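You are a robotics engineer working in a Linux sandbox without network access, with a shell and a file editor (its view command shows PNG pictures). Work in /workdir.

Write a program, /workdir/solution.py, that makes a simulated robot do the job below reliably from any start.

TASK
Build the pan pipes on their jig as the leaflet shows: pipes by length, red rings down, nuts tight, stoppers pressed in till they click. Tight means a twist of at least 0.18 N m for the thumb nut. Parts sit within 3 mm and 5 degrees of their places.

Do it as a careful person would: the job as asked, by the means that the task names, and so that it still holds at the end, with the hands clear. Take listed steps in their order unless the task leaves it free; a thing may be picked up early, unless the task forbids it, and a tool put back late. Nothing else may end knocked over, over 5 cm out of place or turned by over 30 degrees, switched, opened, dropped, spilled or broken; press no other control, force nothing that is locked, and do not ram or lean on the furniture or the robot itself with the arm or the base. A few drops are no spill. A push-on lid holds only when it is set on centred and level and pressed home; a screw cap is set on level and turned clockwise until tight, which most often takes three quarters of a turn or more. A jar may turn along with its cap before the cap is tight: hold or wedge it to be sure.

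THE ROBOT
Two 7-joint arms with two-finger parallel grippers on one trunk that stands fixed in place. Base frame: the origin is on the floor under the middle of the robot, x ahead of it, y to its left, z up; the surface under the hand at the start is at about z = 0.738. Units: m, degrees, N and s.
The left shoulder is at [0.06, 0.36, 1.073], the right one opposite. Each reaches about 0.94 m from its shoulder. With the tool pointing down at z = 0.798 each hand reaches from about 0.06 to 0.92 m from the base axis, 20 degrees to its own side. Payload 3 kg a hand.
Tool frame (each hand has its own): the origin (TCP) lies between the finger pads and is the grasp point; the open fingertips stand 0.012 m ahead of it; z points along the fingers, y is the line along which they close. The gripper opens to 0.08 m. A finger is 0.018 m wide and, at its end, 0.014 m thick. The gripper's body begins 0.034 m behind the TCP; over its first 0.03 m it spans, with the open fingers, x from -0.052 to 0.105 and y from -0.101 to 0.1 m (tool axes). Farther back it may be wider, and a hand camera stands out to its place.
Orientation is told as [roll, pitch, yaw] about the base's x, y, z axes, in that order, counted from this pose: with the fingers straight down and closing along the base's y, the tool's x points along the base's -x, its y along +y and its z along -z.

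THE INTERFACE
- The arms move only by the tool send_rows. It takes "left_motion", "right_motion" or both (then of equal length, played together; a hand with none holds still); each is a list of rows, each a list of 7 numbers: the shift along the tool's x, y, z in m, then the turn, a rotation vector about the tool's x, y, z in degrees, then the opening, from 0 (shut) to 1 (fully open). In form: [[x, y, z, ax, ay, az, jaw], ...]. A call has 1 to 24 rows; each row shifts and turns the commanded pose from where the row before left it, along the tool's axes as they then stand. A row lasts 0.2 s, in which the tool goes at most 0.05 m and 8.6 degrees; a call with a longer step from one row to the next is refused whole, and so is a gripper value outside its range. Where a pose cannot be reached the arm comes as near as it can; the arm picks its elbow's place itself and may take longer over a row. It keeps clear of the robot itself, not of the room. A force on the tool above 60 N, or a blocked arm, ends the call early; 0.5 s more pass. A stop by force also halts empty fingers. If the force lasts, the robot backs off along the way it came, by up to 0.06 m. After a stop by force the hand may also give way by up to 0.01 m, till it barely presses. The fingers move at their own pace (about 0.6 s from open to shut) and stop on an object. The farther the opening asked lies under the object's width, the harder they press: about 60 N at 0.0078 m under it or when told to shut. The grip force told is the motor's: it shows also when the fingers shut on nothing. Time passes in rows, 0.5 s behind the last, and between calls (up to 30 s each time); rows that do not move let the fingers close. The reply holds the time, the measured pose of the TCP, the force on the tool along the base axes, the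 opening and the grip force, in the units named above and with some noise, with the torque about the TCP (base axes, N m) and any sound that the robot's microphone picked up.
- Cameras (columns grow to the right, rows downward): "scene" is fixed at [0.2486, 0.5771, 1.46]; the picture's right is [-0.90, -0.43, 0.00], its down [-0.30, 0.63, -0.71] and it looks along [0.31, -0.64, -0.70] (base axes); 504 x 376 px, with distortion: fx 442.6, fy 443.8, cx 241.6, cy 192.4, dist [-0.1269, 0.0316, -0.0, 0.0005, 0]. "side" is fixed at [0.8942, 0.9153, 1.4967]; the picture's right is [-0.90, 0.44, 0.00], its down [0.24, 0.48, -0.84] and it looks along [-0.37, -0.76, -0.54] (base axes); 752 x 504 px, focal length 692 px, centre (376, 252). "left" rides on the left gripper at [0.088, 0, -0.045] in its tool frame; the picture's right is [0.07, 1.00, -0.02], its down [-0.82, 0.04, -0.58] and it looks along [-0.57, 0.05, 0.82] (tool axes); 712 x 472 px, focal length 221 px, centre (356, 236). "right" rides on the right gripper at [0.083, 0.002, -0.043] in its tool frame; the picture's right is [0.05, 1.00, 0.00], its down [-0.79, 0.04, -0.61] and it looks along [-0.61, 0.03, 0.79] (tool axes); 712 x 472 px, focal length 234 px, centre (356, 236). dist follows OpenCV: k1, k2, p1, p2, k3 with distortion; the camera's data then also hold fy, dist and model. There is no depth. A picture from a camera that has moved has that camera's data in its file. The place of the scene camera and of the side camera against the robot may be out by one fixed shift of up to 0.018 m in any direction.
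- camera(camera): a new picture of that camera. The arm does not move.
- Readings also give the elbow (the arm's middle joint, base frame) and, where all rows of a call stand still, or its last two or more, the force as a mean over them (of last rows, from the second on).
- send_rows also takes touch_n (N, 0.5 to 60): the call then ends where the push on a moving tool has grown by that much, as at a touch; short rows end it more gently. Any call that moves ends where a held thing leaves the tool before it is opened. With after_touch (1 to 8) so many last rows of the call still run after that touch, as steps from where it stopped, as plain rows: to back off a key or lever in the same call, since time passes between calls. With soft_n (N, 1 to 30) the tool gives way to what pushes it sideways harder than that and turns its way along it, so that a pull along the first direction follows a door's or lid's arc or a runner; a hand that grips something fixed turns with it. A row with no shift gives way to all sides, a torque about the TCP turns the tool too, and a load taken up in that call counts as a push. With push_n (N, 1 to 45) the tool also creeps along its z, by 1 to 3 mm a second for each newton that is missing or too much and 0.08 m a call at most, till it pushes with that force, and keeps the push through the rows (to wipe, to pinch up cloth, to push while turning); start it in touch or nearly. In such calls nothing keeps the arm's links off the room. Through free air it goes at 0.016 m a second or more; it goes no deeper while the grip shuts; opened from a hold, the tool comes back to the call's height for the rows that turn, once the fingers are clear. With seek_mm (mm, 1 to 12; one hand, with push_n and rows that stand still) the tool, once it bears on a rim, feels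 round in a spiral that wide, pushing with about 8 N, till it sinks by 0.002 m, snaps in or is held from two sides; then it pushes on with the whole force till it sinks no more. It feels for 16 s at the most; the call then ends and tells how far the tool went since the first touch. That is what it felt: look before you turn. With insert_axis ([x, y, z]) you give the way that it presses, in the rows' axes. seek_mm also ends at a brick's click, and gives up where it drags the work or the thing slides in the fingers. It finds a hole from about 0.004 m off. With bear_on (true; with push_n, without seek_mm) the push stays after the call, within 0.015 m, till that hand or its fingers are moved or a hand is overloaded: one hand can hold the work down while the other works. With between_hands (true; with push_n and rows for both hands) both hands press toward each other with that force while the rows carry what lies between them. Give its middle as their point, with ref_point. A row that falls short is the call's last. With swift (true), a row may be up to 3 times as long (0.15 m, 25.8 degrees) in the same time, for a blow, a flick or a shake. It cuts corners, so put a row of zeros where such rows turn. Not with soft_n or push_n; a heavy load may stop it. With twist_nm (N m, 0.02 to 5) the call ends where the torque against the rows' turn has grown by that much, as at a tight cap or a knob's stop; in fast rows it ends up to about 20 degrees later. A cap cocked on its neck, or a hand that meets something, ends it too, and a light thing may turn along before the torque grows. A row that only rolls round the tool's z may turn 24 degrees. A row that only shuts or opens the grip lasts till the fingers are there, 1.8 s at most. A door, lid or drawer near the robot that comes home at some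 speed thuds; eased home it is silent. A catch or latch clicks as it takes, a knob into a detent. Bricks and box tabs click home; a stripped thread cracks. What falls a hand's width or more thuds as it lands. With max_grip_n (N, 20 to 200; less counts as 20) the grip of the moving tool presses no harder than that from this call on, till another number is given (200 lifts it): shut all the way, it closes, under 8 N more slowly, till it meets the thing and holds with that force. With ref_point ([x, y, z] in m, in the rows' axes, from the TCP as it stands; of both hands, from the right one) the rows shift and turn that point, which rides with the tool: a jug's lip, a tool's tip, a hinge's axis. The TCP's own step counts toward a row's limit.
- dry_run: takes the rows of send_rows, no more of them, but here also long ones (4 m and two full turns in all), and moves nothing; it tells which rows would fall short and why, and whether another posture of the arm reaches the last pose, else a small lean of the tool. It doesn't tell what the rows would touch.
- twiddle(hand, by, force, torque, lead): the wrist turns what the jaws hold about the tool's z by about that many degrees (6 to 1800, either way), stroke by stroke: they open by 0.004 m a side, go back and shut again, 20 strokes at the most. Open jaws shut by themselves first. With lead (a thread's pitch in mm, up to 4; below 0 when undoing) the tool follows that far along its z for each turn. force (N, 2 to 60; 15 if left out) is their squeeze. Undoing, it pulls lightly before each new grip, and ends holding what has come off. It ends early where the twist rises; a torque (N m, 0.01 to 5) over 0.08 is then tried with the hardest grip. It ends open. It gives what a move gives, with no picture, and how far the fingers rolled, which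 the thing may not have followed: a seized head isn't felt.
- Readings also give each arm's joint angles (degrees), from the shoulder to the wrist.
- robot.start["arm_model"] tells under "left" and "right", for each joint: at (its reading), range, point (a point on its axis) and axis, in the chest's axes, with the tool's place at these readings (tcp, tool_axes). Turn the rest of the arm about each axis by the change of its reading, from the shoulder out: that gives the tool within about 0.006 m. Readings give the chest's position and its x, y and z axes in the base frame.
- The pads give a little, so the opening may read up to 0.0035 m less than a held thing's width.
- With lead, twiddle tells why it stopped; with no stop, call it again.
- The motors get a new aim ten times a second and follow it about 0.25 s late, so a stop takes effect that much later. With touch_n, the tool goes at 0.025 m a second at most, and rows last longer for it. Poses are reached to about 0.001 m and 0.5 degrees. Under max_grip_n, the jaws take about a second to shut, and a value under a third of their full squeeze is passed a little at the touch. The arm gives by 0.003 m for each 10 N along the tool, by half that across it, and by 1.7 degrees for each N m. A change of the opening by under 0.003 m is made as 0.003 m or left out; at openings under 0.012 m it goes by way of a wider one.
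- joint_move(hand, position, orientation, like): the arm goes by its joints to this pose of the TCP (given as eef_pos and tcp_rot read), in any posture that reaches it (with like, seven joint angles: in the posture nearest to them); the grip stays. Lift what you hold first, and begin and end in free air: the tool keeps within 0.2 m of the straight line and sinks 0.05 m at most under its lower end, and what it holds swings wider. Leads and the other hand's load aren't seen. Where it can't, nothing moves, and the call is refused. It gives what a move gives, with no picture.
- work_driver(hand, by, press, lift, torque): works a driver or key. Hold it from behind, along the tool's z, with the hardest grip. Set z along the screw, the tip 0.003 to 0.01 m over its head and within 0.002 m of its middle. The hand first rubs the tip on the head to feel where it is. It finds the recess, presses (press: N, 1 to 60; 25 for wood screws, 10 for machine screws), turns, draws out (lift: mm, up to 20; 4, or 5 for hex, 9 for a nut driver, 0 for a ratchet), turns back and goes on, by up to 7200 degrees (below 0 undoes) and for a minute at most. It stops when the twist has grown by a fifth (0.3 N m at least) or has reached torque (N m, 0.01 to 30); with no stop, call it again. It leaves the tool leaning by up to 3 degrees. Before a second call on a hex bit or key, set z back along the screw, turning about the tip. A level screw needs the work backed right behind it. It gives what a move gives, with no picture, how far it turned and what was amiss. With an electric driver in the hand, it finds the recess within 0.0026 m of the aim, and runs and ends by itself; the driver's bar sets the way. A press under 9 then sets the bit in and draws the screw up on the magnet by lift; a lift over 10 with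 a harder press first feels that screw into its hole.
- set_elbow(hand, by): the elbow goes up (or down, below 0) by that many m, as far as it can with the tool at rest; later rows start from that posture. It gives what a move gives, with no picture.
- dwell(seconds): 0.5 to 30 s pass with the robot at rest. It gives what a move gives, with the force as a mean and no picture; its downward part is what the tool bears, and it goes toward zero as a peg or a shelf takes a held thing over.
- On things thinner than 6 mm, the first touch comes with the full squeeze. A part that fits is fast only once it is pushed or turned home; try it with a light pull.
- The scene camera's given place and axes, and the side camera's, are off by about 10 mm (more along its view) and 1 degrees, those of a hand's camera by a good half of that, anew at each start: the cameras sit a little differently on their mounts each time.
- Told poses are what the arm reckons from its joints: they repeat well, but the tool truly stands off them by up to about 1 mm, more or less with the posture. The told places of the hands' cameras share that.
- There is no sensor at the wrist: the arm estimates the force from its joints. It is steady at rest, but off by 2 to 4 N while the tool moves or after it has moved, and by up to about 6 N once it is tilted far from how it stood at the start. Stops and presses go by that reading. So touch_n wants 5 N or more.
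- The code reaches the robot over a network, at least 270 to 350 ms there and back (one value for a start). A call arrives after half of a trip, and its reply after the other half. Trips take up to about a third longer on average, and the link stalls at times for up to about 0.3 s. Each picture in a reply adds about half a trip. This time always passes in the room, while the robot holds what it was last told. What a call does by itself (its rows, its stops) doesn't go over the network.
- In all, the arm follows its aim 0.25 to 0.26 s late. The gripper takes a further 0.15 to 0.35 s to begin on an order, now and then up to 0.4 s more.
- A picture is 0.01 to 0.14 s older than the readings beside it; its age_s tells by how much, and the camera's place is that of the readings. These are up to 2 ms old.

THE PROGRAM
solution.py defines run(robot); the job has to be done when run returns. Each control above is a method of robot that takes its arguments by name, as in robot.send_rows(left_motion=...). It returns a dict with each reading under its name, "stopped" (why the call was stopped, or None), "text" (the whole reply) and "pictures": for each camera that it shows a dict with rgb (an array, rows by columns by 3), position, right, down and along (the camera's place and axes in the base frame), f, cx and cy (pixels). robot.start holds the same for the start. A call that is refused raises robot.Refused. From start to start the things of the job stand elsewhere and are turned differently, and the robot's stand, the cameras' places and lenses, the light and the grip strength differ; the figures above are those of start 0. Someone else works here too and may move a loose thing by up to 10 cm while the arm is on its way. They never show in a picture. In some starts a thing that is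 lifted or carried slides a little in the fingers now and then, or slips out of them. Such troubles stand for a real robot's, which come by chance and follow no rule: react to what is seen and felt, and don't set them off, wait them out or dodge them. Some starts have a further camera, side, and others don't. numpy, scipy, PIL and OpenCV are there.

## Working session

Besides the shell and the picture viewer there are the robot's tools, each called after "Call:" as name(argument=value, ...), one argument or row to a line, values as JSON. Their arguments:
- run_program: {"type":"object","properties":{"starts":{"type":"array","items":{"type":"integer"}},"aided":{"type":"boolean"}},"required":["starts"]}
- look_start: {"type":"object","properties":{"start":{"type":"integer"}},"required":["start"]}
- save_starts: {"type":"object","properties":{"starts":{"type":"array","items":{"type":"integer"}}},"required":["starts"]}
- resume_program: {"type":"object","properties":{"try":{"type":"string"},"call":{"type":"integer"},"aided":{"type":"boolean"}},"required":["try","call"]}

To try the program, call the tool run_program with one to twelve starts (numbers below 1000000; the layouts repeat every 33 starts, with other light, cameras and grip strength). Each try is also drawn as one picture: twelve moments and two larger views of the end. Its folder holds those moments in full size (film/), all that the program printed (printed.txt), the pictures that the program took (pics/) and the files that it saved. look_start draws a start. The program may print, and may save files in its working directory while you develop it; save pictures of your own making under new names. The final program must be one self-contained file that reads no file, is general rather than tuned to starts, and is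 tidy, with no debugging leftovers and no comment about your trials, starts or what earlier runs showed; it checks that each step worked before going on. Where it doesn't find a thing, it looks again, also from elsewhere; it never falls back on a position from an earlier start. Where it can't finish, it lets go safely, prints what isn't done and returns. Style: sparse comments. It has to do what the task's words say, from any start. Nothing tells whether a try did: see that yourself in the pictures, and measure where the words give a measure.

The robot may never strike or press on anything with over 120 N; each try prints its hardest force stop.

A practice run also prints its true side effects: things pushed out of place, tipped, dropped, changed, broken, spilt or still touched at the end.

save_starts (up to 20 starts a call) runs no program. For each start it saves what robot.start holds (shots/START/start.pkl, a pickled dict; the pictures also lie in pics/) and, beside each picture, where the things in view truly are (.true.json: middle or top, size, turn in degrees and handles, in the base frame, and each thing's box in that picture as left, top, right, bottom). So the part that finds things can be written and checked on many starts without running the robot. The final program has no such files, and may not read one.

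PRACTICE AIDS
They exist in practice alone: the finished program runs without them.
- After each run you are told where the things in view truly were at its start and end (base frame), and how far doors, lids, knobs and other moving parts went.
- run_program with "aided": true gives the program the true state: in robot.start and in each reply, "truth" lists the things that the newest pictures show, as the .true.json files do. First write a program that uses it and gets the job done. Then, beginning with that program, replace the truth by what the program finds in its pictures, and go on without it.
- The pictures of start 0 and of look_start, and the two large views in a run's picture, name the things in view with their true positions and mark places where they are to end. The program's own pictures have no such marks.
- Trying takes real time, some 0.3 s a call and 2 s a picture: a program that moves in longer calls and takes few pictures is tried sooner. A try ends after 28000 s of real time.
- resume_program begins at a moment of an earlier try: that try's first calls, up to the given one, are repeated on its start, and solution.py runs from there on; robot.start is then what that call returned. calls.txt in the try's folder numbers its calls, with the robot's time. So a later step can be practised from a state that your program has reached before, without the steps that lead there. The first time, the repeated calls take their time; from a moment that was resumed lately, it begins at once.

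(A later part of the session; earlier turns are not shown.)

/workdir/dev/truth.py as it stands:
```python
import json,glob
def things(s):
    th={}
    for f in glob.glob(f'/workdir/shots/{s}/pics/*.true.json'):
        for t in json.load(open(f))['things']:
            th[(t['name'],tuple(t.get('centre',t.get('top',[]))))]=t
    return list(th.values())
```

```bash
cd /workdir; cat src/c_bench.py; cat dev/t11.py
```

```text
def family(kind):
    return 'pipe' if kind in PIPES else kind.split()[-1]


def stance(thing):
    """1 if it stands, 0 if it lies, -1 if it stands on its head."""
    return round(thing.T[2, 2] * .8)


def doubt_of(thing, shift):
    if family(thing.kind) == 'band':
        return shift, shift, 2, 0, 1, shift / 3
    if not stance(thing):
        return shift, shift, 0, 0, 0, shift * 110 / thing.height
    return shift, shift, 0, 0, 0, 0


class Bench:
    """What is known of the work. The tray's x runs to the robot's left and its y toward the robot."""
    SURE = {'band': .36, 'nut': .52, 'pipe': .38, 'stopper': .33, 'jig': .3}

    def __init__(self, rings):
        self.rings, self.scale, self.mat = rings, rings.scale, rings.T[2, 3]
        self.fixed = [rings, self.make('pegs', rings.T)]
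        self.jig = self.make('jig', rings.T @ pose([0, -102.4 * self.scale, 0]))
        self.built, self.loose, self.held = [self.jig], [], []

    def make(self, kind, T):
        return Thing(kind, T, self.scale)

    @property
    def things(self):
        return self.fixed + self.built + self.loose

    @property
    def missing(self):
        kinds = [thing.kind for thing in self.things + self.held]
        return [kind for kind, count in KIT.items() if kinds.count(kind) < count]

    def ground(self, point):
        x, y, _ = self.rings.local(point)
        if (np.abs(self.jig.local(point)[:2]) < (113, 38)).all():
            return self.mat + JIG_TOP * self.scale
        return self.mat - 10 * (abs(x) > 400 or not -200 < y < 115)

    def spot(self, view, uv, height):
        """Where a thing stands that is seen at uv, that high over its support."""
        point = view.on_level(uv, self.mat + height * self.scale)
        return view.on_level(uv, self.ground(point) + height * self.scale)

    def laid(self, kind, point, at, yaw=0., pitch=0.):
        return self.make(kind, pose(point, yaw, pitch) @ pose(-UP * at * self.scale))

    def discs(self, view, height, *rims):
        return view.discs(self.rings.T @ pose(UP * height * self.scale), (510, 270), *rims)

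    def guess_bands(self, view, views):
        for T in find_rows(*self.discs(view, 17, (8.95 * self.scale, 0, -1)), HOLES_X * self.scale, 3):
            yield views, [self.make(kind, T @ pose([shift * self.scale, 0, -BAND_THICK]))
                          for kind in ('post band', 'plain band') for shift in sorted(HOLES_X[:7] - HOLES_X[3], key=abs)]

    def guess_nuts(self, view, _):
        for point in find_discs(*self.discs(view, NUT_HEIGHT, (12 * self.scale, 1, 1), (2.7, 0, -1)), .35, 14):
            yield [view], [self.laid('nut', self.spot(view, view.project(point), NUT_HEIGHT), NUT_HEIGHT)]

    def guess_stoppers(self, view, _):
        for uv in find_blobs(view, GREEN, self.mat, 7, 60):
            yield [view], self.stopper_readings(view, uv)

    def stopper_readings(self, view, uv):
        ways = [(8, yaw, 93) for yaw in range(0, 360, 30)] + [(15.7, 0, 0), (6.6, 0, 180)]
        if self.rings.distance(self.spot(view, uv, 25.7)[None] - 20 * UP)[0] < 0:
            ways.append((25.7, 0, 0))
        return [self.laid('stopper', self.spot(view, uv, z), 15.5, yaw, pitch) for z, yaw, pitch in ways]

    def guess_lying_pipes(self, view, _):
        for uv in find_blobs(view, RED, self.mat, 4, 12):
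            point, ways = self.spot(view, uv, 8.3), around(spaced(180) * np.pi)
            spokes = view.project(point + ways[:, None] * np.arange(15, 80, 5)[:, None])
            wood = sample(view.levels[2][1], spokes / 4)[..., WOOD].mean(1)
            if wood.max() > .6:
                yield [view], [self.laid(kind, point, 5, heading(ways[wood.argmax()]), 90) for kind in PIPES]

    def guess_standing_pipes(self, view, views):
        """Mouths under which this view and another one show cane."""
        for kind in set(PIPES) & set(self.missing):
            for point in find_discs(*self.discs(view, PIPES[kind], (6.1 * self.scale, 0, -1)), .65, 30):
                axis = point - np.linspace(4, PIPES[kind] * self.scale - 12, 8)[:, None] * UP
                cane = []
                for other in sorted(views, key=lambda other: norm(other.eye - point)):
                    if other is view or unit(view.eye - axis[4]) @ unit(other.eye - axis[4]) < .985:
                        wood = sample(other.levels[0][1], other.project(axis))[:, WOOD]
                        if wood.sum() > 3 and (wood - .7) @ other.shows(axis) > .5:
                            cane.append(other)
                if view in cane and len(cane) > 1:
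                    yield list({view, *cane[:3]}), [
                        self.laid(name, self.spot(view, view.project(point), length), length)
                        for name, length in PIPES.items() if abs(length - PIPES[kind]) < 35]

    def is_free(self, thing):
        x, y, _ = self.rings.local(thing.middle)
        others = self.built + self.loose + [self.rings] * (thing.kind == 'nut')
        return abs(x) < 500 and -260 < y < 175 and all(
            other.distance(thing.world(thing.solids[:, :3])).min() > 2 and thing.distance(other.middle[None])[0] > 2
            for other in others if norm(other.middle - thing.middle) < other.radius + thing.radius)

    def best_reading(self, rivals, views):
        def evidence(thing, level=0):
            return sum(Trace([thing], view, self.things).evidence(level) for view in views)

        rivals = sorted(rivals, key=lambda thing: -evidence(thing, 1))[:4]
        scores = {thing: fit([thing], views, doubt_of(thing, 2), self.things) for thing in rivals}
        best = max(rivals, key=evidence)
        return scores[best] / self.SURE[family(best.kind)], best

    def add(self, thing):
        if thing.kind in self.missing and self.is_free(thing):
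            self.loose.append(thing)

    def adopt(self, places):
        """Takes the best reading of each place: the clear ones from the nearest views first, then the faint ones."""
        found = []
        for views, rivals in sorted(places, key=lambda p: max(norm(view.eye - p[1][0].middle) for view in p[0])):
            rivals = list(filter(self.is_free, rivals)) if {t.kind for t in rivals} & set(self.missing) else []
            shares = {view: Trace(rivals[:1], view, self.things).share for view in views if rivals}
            views = [view for view in sorted(shares, key=shares.get)[-3:] if shares[view] > .4]
            if views:
                found.append(self.best_reading(rivals, views))
                if found[-1][0] > 1.35:
                    self.add(found[-1][1])
        for clearness, thing in sorted(found, key=lambda pair: -pair[0]):
            if clearness > 1:
                self.add(thing)

    def search(self, views, fresh=0):
        """Looks for what is missing in the views, or in so many last ones where the others are searched already."""
        for name, guess in (('pipe', self.guess_standing_pipes), ('band', self.guess_bands), ('stopper', self.guess_stoppers),
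                            ('nut', self.guess_nuts), ('pipe', self.guess_lying_pipes)):
            if name in map(family, self.missing):
                self.adopt(place for view in views[-fresh:] for place in guess(view, views))

    def check(self, view):
        """Follows the loose things that the view shows well. Forgets and returns those that are gone."""
        gone = []
        for thing in list(self.loose):
            sight = view.eye - thing.middle
            if norm(sight) > 380 or unit(sight)[2] < .7 or Trace([thing], view, self.things).share < .55:
                continue
            self.loose.remove(thing)
            shifts = (HOLES_X[2:5] - HOLES_X[3]) * self.scale if family(thing.kind) == 'band' else [0]
            clearness, seen = self.best_reading([self.make(thing.kind, thing.T @ pose([x, 0, 0])) for x in shifts], [view])
            if thing.kind == 'stopper' and norm(sight) < 220:
                rivals = self.stopper_readings(view, view.project(seen.world([0, 0, 15.5])))
                clearness, seen = self.best_reading([seen] + rivals, [view])
            thing.T = seen.T
            (self.loose if clearness > .85 else gone).append(thing)
        return gone

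    def move_work(self, motion):
        for thing in self.built:
            thing.T = motion @ thing.T

    def follow_work(self, views):
        """Fits the bands on the jig, or else the jig, and moves the rest of the work with them."""
        marks = self.built[1:3] or [self.jig]
        trial = [self.make(thing.kind, thing.T) for thing in marks]
        found = fit(trial, views, (1.5, 1.5, 0, 0, 0, .5), set(self.things) - set(marks)) > self.SURE['jig']
        if found:
            self.move_work(trial[0].T @ inv(marks[0].T))
        return found

    def follow_pipe(self, pipe, views):
        """Measures where the mouth of a pipe in the jig is; the holes leave it some play."""
        mouth = Thing(pipe.kind, pipe.T, self.scale, (np.array([rod(0, 0, 8.2, (pipe.height - 25, pipe.height))]), pipe.holes))
        if fit([mouth], views, (1.2, 1.2, .5 * (len(views) > 1), 0, 0, 0), set(self.things) - {pipe}) > self.SURE['jig']:
            pipe.T = mouth.T

    def is_seated(self, thing, views, short):
        seen = self.make(thing.kind, shifted(thing.T, UP * short / 2))
        score = fit([seen], views, (1, 1, short / 2, 0, 0, 0), set(self.things) - {thing})
        return score > .75 * self.SURE[family(thing.kind)] and norm((seen.middle - thing.middle) / [4, 4, short + 2]) < 1.2

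    def find_work(self, view):
        """Searches the view for a jig that has been moved."""
        trace, shifts = Trace([self.jig], view, self.things, self.jig.T), range(-120, 121, 8)
        steps = np.array([(x, y, 0, 0, 0, yaw, 0) for x in shifts for y in shifts for yaw in range(-24, 25, 3)])
        trials = [self.make('jig', self.jig.T @ twist(step)) for step in steps[np.argsort(-trace.match(steps, 2))[:12]]]
        score, best = max(((fit([jig], [view], (5, 5, 0, 0, 0, 2)), jig) for jig in trials), key=lambda pair: pair[0])
        if score > self.SURE['jig']:
            self.move_work(best.T @ inv(self.jig.T))
        return score > self.SURE['jig']
# initial search on recorded tours
from lib import *
from truth import things as TT
cv2.setNumThreads(1)
NM={'cane pipe':'pipe','thumb nut':'nut','pipe stopper':'stopper','post band':'band','plain band':'band'}
def rep(name,st,B,t):
    err={}
    for x in TT(st):
        if x['name'] in NM: err[NM[x['name']]]=max(err.get(NM[x['name']],0),min([round(norm(l.middle-np.array(x['centre'])*1000)) for l in B.loose if family(l.kind)==NM[x['name']]] or [999]))
    print(name,'missing',B.missing,err,'%.0fs'%(time.time()-t),flush=True)
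for a in sys.argv[1:]:
    if a.isdigit():
        st=int(a); V,r=load5(st); fit([r],V[2:9],(1,1,1,0,0,.3,.5)); B=Bench(r); U=[V[2],V[7],V[8],V[9],V[15],V[16],V[17]]
    else:
        st=int(a.split('start')[1]); U=[lv(a,n) for n in ((1,4,6,7,8,11,13,14) if a<'010' else (1,4,6,7,8,9,12,14,15,16))]; B=U[0][1]; B.loose=[]; U=[u[0] for u in U]
    t=time.time(); B.search(U); rep(a,st,B,t)
```

```bash
cd /workdir; cat src/d_arm.py src/e_plan.py
```

```text
DOWNWARD = np.diag([-1., 1., -1., 1.])


class Trouble(Exception):
    """A step did not go as planned."""


def tool(at, yaw=0., pitch=0., roll=0.):
    """Tool pose; at yaw 0 the camera is on the robot's side, and a positive pitch raises it."""
    return pose(at, yaw, pitch, roll) @ DOWNWARD


def angles(T):
    return Rotation.from_matrix((T @ DOWNWARD)[:3, :3]).as_euler('ZYX', degrees=True)


def shifted(T, shift):
    return pose(shift) @ T


def at_level(T, z):
    return shifted(T, UP * (z - T[2, 3]))


def between(a, b, step=45., turn=8.2, long_way=False):
    """Evenly spaced tool poses from a (left out) to b."""
    start, change = angles(a), wrap(angles(b) - angles(a))
    change[0] -= long_way * np.copysign(360, change[0])
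    shift = b[:3, 3] - a[:3, 3]
    n = int(max(norm(shift) / step, norm(change) / turn)) + 1
    return [tool(a[:3, 3] + shift * i / n, *(start + change * i / n)) for i in range(1, n + 1)]


def through(*poses):
    return [T for a, b in zip(poses, poses[1:]) for T in between(a, b)]


def parking(rings, arm):
    x, y, z = rings.world([400 * arm.sign, 170, 350])
    return tool([np.clip(x, 390, 450), np.clip(y * arm.sign, 250, 480) * arm.sign, z])


class Arm:
    def __init__(self, robot, side):
        self.robot, self.side, self.sign = robot, side, 1 if side == 'left' else -1
        self.shoulder = np.array([60., 360. * self.sign, 1073.])
        self.camera, self.reply = Camera(), robot.start
        self.aim, self.opening = self.T, self.gap
        self.load, self.grasp, self.snapped = None, None, False

    def read(self, name):
        return np.array(self.reply[f'{self.side}_{name}'], float)

    @property
    def T(self):
        return tool(self.read('eef_pos') * 1000, *self.read('tcp_rot')[::-1])

    @property
    def gap(self):
        return float(self.read('finger_gap')) * 1000

    def posture(self, poses):
        """For each tool pose, with the elbow up: how far it is inside the arm's limits, the wrist and its hinge."""
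        poses = np.reshape(poses, (-1, 4, 4))
        x, z = poses[:, :3, 0], poses[:, :3, 2]
        flange = poses[:, :3, 3] - 207 * z - self.shoulder
        forearm = unit(unit(flange * [1, 1, 0]) - UP)
        for _ in range(7):
            offset = unit(forearm - z * (forearm * z).sum(1, keepdims=True))
            wrist = flange - 88 * offset
            span, out = norm(wrist, axis=1), unit(wrist * [1, 1, 0])
            bend = np.arccos(np.clip((span ** 2 + 392.8 ** 2 - 326.6 ** 2) / (2 * 392.8 * span), -1, 1))
            rise = np.maximum(np.arcsin(wrist[:, 2] / span) - bend - np.radians(12.1), -1.5)[:, None]
            forearm = out * np.cos(rise) + UP * np.sin(rise)
        hinge = unit(np.cross(forearm, z))
        fifth = np.degrees(np.arccos(np.clip((hinge * np.cross(UP, out)).sum(1), -1, 1)))
        sixth = np.degrees(np.arccos(np.clip((forearm * z).sum(1), -1, 1)))
        seventh = heading([-(offset * x).sum(1), (np.cross(offset, x) * z).sum(1)])
        slack = np.min([(709 - span) / 2, (span - 280) / 2, 105 - fifth, 145 - sixth,
                        154 - np.abs(wrap(seventh + 45 * self.sign))], 0)
        return slack, wrist + self.shoulder, hinge

    def within_reach(self, T):
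        """The pose, drawn toward the shoulder as far as the arm's length needs."""
        while norm(self.posture(T)[1] - self.shoulder) > 695:
            T = shifted(T, unit((self.shoulder - T[:3, 3]) * [1, 1, 0]) * 4)
        return T

    def send(self, poses, opening=None, rest=0, **options):
        """Runs through the poses, a row each, and tells whether the call was stopped."""
        self.opening = self.opening if opening is None else opening
        poses = [self.aim, *poses]
        poses += poses[-1:] * rest
        rows = []
        for a, b in zip(poses, poses[1:]):
            step = inv(a) @ b
            turn = Rotation.from_matrix(step[:3, :3]).as_rotvec(degrees=True)
            rows.append(np.round([*step[:3, 3] / 1000, *turn, min(self.opening / 80, 1)], 7).tolist())
        self.aim = poses[-1]
        for i in range(0, len(rows), 24):
            self.reply = self.robot.send_rows(**{f'{self.side}_motion': rows[i:i + 24]}, **options)
            self.snapped |= any(sound in str(self.reply.get('heard')) for sound in ('snap', 'click'))
            if self.reply['stopped']:
                self.aim = self.T
                break
        if self.load:
            self.load.T = self.T @ self.grasp
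            if self.gap < 8:
                raise Trouble(f'the {self.load.kind} slipped out of the fingers')
        return bool(self.reply['stopped'])

    def follow(self, poses, opening=None, rest=1, tolerance=25.):
        if self.send(poses, opening, rest):
            raise Trouble(f'the {self.side} arm was stopped: {self.reply["stopped"]}')
        if apart(self.aim, self.T, 3, 2):
            self.aim = self.T
        if apart(poses[-1], self.T, tolerance, tolerance / 2):
            raise Trouble(f'the {self.side} arm fell short')

    def move(self, goal, step=45., opening=None, rest=1):
        self.follow(between(self.aim, goal, step), opening, rest)

    def settle(self, goal, tolerance=.3):
        """Moves to a near goal and takes out what the joints' friction leaves."""
        for _ in range(3):
            if np.abs(apply(self.T, 100 * np.eye(4, 3)) - apply(goal, 100 * np.eye(4, 3))).max() < tolerance:
                break
            self.follow(between(self.aim, self.aim @ inv(self.T) @ goal, 10), tolerance=4)

    def rise(self, height):
        self.move(shifted(self.aim, UP * height), 8, rest=0)

    def descend(self, goal, beyond=0.):
        """Goes down to the goal's level, or that far beyond, unless it touches something; tells how far above it ends."""
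        for force in (6, 8):
            start = self.T[2, 3]
            depth, marks = start - goal[2, 3] + beyond, [0.]
            while marks[-1] < depth:
                marks.append(min(marks[-1] + (4 if 5 < marks[-1] < depth - 8 else 1.4), depth))
            if not self.send([shifted(self.aim, -UP * mark) for mark in marks[1:]], touch_n=force):
                break
            if self.T[2, 3] - goal[2, 3] < 2:
                break
        return self.T[2, 3] - goal[2, 3]

    def jaws(self, opening, rest=0, **options):
        self.send([], opening, rest + 1, **options)

    def look(self):
        picture = self.robot.camera(camera=self.side)['pictures'][self.side]
        return View(picture, self.camera, hand_thing(self.T, self.gap))
# hold: the tool's pose on the thing; builds: whether the thing can be built in when it is held so.
Style = namedtuple('Style', 'cost hold width builds')
Move = namedtuple('Move', 'cost arm thing hold width opening goal rest')
ALL_ROUND = np.array([pose(yaw=yaw) for yaw in range(0, 360, 15)])


@lru_cache
def styles(kind, scale, standing):
    """The ways to take a thing in that stance, best first."""
    name, top, found = family(kind), Thing(kind, np.eye(4)).height * scale, []
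    if name == 'band':
        for x, z in itertools.product((0, 23, -23, 46, -46), (8, 10.5, 13.6)):
            found.append(Style(abs(x) / 8 + z / 2 - 4, tool([x, 0, z]), 28.6 * scale, True))
    elif name == 'nut':
        found.append(Style(0, tool([0, 0, 14.3]), 24.6 * scale, True))
    elif name == 'pipe' and standing:
        for (pitch, cost), depth in itertools.product(((0, 0), (-18, 2), (35, 8)), (15, 5)):
            found.append(Style(cost + 5 - depth / 3, tool([0, 0, top - depth], 0, pitch), 16.8 * scale, True))
    elif name == 'pipe':
        for depth in (14, 22):
            found.append(Style(0, tool([-8, 0, top - depth], 0, -45), 16.8 * scale, False))
        for share, yaw in itertools.product((.5, .35, .65), (0, 180)):
            found.append(Style(abs(share - .5) * 20, pose(pitch=-90) @ tool([top * share, 0, 5.6], yaw), 16.8 * scale, False))
    elif standing > 0:
        for pitch in (0, -15):
            found.append(Style(-pitch / 2, tool([0, 0, 10.2 * scale + 13.4 - pitch / 9], 0, pitch), 16.6 * scale, True))
    elif standing < 0:
        found.append(Style(0, pose(pitch=180) @ tool([0, 0, 16 - STOPPER_HEIGHT * scale], 0, -20), 16.6 * scale, False))
    else:
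        for pitch in (-48, -43):
            found.append(Style(0, tool([-8, 0, SHANK * scale + 9], 0, pitch), 16.6 * scale, True))
        for yaw, x, z, pitch in itertools.product(range(0, 360, 15), (0, -3, 3, -6, 6), (5.2, 14.4), (0, -12, -23)):
            level = pose(pitch=-93) @ pose([14 * scale, 0, 0], yaw)
            across = apply(inv(level), surface_points(kind) * scale)[:, 1]
            cost = abs(x) + 3 * (z - 5.2) - pitch / 5 + abs(wrap(2 * yaw)) / 60 + abs(wrap(4 * yaw)) / 25
            hold = level @ tool([x, (across.max() + across.min()) / 2, z - pitch / 9], 0, pitch)
            found.append(Style(cost, hold, np.ptp(across) + 1.2, False))
    return sorted(found, key=lambda style: style.cost)


def cheapest(options):
    return min(filter(None, options), key=lambda option: option[0], default=None)


class Room:
    """The obstacles for one arm, as points."""

    def __init__(self, bench, arm, parked, ignore=()):
        self.bench, self.arm, self.laden = bench, arm, arm.load and arm.load not in ignore
        clouds = [thing.cloud(1.8 if thing.kind in PIPES and thing in bench.loose and stance(thing) else 1)
                  for thing in bench.things if thing not in [*ignore, arm.load]]
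        edge = [(x, y, 0) for x in range(-400, 401, 6) for y in (113, 107, 101, 95, 80, 60)]
        other_hand = parked[:3, 3] + list(itertools.product(range(-100, 101, 25), range(-100, 101, 25), (0, 60, 120)))
        self.points = np.vstack(clouds + [bench.rings.world(edge), other_hand])
        heights = range(0, 241, 20)
        self.bounds = bench.rings.world([(x, -255, z) for x in range(-480, 481, 20) for z in heights]
                                        + [(x, y, z) for x in (480, -480) for y in range(-255, 150, 20) for z in heights])

    def gaps(self, poses, opening, points):
        """For each pose in turn, how far the hand, its load and the wrist stay from the points, up to 20."""
        bodies = [hand_thing(np.eye(4), opening)]
        if self.laden:
            bodies.append(Thing(self.arm.load.kind, self.arm.grasp, self.arm.load.scale))
        for T, _, wrist, hinge in zip(poses, *self.arm.posture(poses)):
            offsets = points[points[:, 2] > wrist[2] - 150] - wrist
            found = [norm(offsets - np.outer(np.clip(offsets @ hinge, -70, 70), hinge), axis=1) - 60, [20]]
            for body in bodies:
                low, high = body.extents(T)
                near = points[((points > low.min(0) - 20) & (points < high.max(0) + 20)).all(1)]
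                near = near[((near[:, None] > low - 20) & (near[:, None] < high + 20)).all(2).any(1)]
                found.append(body.distance(apply(inv(T), near)))
            yield np.concatenate(found).min()

    def costs(self, poses, opening):
        """How tight each pose is for the hand and the arm; infinite where it cannot be taken."""
        hand, slack = hand_thing(np.eye(4), opening), self.arm.posture(poses)[0]
        fair = (slack > 0) & [hand.extents(T)[0][:, 2].min() > self.bench.ground(T[:3, 3]) - 1 for T in poses]
        costs = np.full(len(poses), np.inf)
        if fair.any():
            gaps, bounds = (np.array(list(self.gaps(poses[fair], opening, p))) for p in (self.points, self.bounds))
            costs[fair] = (np.where(gaps > .3, 20 / (1 + np.abs(gaps)), np.inf) + 2 * np.maximum(10 - bounds, 0)
                           + 30 / (2 + slack[fair]))
        return costs

    def route(self, goal, opening):
        """Up, across and down, as low and as straight as the obstacles and the arm allow."""
        start, arm = self.arm.aim, self.arm
        side = np.cross(UP, unit(goal[:3, 3] - start[:3, 3] + [1e-3, 0, 0]))
        at_goal = next(self.gaps([goal], opening, self.points))
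        for margin, bend, rise, long_way in itertools.product((15, 8), (0, 70, -70, 140, -140), range(0, 261, 20),
                                                              (False, True)):
            high = max(start[2, 3], goal[2, 3]) + rise
            a, b = at_level(start, high), at_level(goal, high)
            across = [a] + between(a, b, 14 if bend else 30, 4 if bend else 8.2, long_way)
            across = [shifted(T, unit(side) * bend * np.sin(share))
                      for T, share in zip(across, np.linspace(0, np.pi, len(across)))]
            places = np.array(across)[:, :3, 3]
            needs = np.minimum(margin, at_goal - 1 + .3 * norm(places - b[:3, 3], axis=1))
            if (arm.posture(across)[0].min() > -3 and norm(np.diff(places, axis=0), axis=1).max() < 49
                    and all(gap > need for gap, need in zip(self.gaps(across, opening, self.points), needs))):
                up = between(start, a, 30) + [a] if high > start[2, 3] + 1 else []
                down = [b] + between(b, goal, 25) if high > goal[2, 3] + 1 else [goal]
                return up + across[1:-1] + between(across[-2], b, 12) + down
        raise Trouble(f'no free way for the {arm.side} arm')


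class Planner:
    def __init__(self, bench, arms):
        self.bench, self.arms = bench, arms
        self.random, self.whim, self.chosen = np.random.default_rng(0), 0., {}

    def partner(self, arm):
        return next(other for other in self.arms if other is not arm)

    def room(self, arm, *ignore):
        return Room(self.bench, arm, parking(self.bench.rings, self.partner(arm)), ignore)

    def choose(self, room, poses, opening, stride=np.inf):
        """The cheapest of the poses that close level and point down, with its cost; after a failure the choice varies."""
        poses = poses[(np.abs(poses[:, 2, 1]) < .06) & (poses[:, 2, 2] < -.6)]
        if not len(poses):
            return None
        turns = np.abs(wrap(heading(poses[:, :2, 1].T) - heading(room.arm.aim[:3, 1])))
        costs = (room.costs(poses, opening) + turns / 90 + 3 * np.abs(poses[:, 2, 0])
                 + norm(poses[:, :3, 3] - room.arm.aim[:3, 3], axis=1) / stride + self.whim * self.random.random(len(poses)))
        return (costs.min(), poses[costs.argmin()]) if np.isfinite(costs.min()) else None

    def recall(self, room, poses, opening):
        key = room.arm, poses.tobytes(), opening
        if key not in self.chosen:
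            self.chosen[key] = self.choose(room, poses, opening)
        return self.chosen[key]

    def sweep(self, arm, at, *ignore):
        """The yaw from which the hand can turn farthest clockwise about that point, and how far."""
        room, yaws = self.room(arm, *self.bench.built, *ignore), np.arange(0, 360, 10)
        poses = np.array([tool(at, yaw) for yaw in yaws])
        free = (arm.posture(poses)[0] > 0) & (np.array(list(room.gaps(poses, 34, room.points))) > 3)
        runs = [np.argmin([*np.roll(free[::-1], i + 1), False]) * 10 - 10 for i in range(len(yaws))]
        stroke = min(max(runs) // 30 * 30, 210)
        return yaws[np.argmax(runs)] - (max(runs) - stroke) / 2, stroke

    def picks(self, room, poses, width):
        for extra, cost in ((3.5, 8), (6, 3), (12, 0)):
            best = self.recall(room, poses, width + extra)
            if not best:
                return
            yield best[0] + cost, best[1], width + extra

    def carry(self, things, target, building, ignore=()):
        """The best way for one arm to take one of the things to the target pose."""
        best = None
        for thing, arm in itertools.product(things, self.arms):
            room = self.room(arm, thing, *ignore)
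            turns = ALL_ROUND[::12] if family(thing.kind) == 'band' else ALL_ROUND
            for style in styles(thing.kind, thing.scale, stance(thing)):
                if best and best.cost < style.cost + 4:
                    break
                holds = turns @ style.hold
                pick = (style.builds or not building) and cheapest(self.picks(room, thing.T @ holds, style.width))
                goal = pick and self.recall(room, target @ holds, style.width + 5)
                if goal and building and thing.kind == 'nut':
                    yaw, stroke = self.sweep(arm, goal[1][:3, 3], *ignore)
                    goal = stroke >= 60 and (900 / stroke, tool(goal[1][:3, 3], yaw))
                if goal:
                    cost = style.cost + pick[0] + goal[0] + self.whim * self.random.random()
                    move = Move(cost, arm, thing, inv(thing.T) @ pick[1], style.width, pick[2], goal[1],
                                None if building else target)
                    best = cheapest([best, move])
        return best

    def rests(self, thing, flat):
        """Copies of the thing on free spots of the mat, lying or standing."""
        bench = self.bench
        if family(thing.kind) == 'band':
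            poses = [pose([x, y, 7.6]) for x in (0, -60, 60, -165, 165) for y in (75, 65, 85)]
        else:
            poses = [pose([x, y, 8.1 * flat], yaw, flat * (93 if thing.kind == 'stopper' else 90))
                     @ pose(-UP * flat * thing.height / 2)
                     for x in (0, -110, 110, -165, 165, -220, 220) for y in (45, 65)
                     for yaw in (range(0, 360, 30) if flat else [0])]
        others = np.vstack([other.cloud() for other in bench.things if other is not thing or thing.radius < 30])
        others = others[others[:, 2] > bench.mat + (9 if family(thing.kind) == 'band' else 0)]
        rests = [bench.make(thing.kind, bench.rings.T @ T) for T in poses]
        return [rest for rest in rests
                if rest.distance(others[norm(others - rest.middle, axis=1) < rest.radius + 20]).min(initial=20) > 16]

    def detour(self, things, seat, ignore):
        """A move that puts one of the things, which all lie alike, down where it can be taken anew and built in."""
        thing = things[0]
        onward = [move for rest in self.rests(thing, thing.kind == 'stopper' and stance(thing) < 1)
                  if (move := self.carry([rest], seat, True, [thing, *ignore]))]
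        onward.sort(key=lambda move: move.cost)
        tipped = pose([-8.5, 0, 6], pitch=22) @ pose(-6 * UP) if stance(thing) < 0 else np.eye(4)
        for later in onward[:12]:
            if move := self.carry(things, later.thing.T @ tipped, False):
                return move._replace(rest=later.thing.T)
        if onward and thing.kind in PIPES and not stance(thing):
            for rest in self.rests(thing, True):
                if self.carry([rest], onward[0].thing.T, False, [thing]) and (move := self.carry(things, rest.T, False)):
                    return move

    def clearing(self, things, seat):
        """A move that takes a loose pipe out of the way to the things or their seat."""
        def nearness(other):
            return norm((np.array([seat[:3, 3]] + [thing.middle for thing in things]) - other.middle)[:, :2], axis=1).min()

        pipes = [t for t in self.bench.loose if t.kind in PIPES and t not in things and nearness(t) < 140]
        for pipe in sorted(pipes, key=lambda t: (not self.carry(things, seat, True, [t]), nearness(t))):
            for rest in self.rests(pipe, not stance(pipe)):
                if nearness(rest) > 150 and (move := self.carry([pipe], rest.T, False)):
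                    return move

    def plan(self, kind, seat, *ignore):
        self.chosen.clear()
        things = [thing for thing in self.bench.loose if thing.kind == kind]
        best = self.carry(things, seat, True, ignore)
        for _, alike in itertools.groupby(sorted(things, key=stance), stance):
            if not best or best.cost > 30:
                best = cheapest([best, self.detour(list(alike), seat, ignore)])
        return best or self.clearing(things, seat)
```

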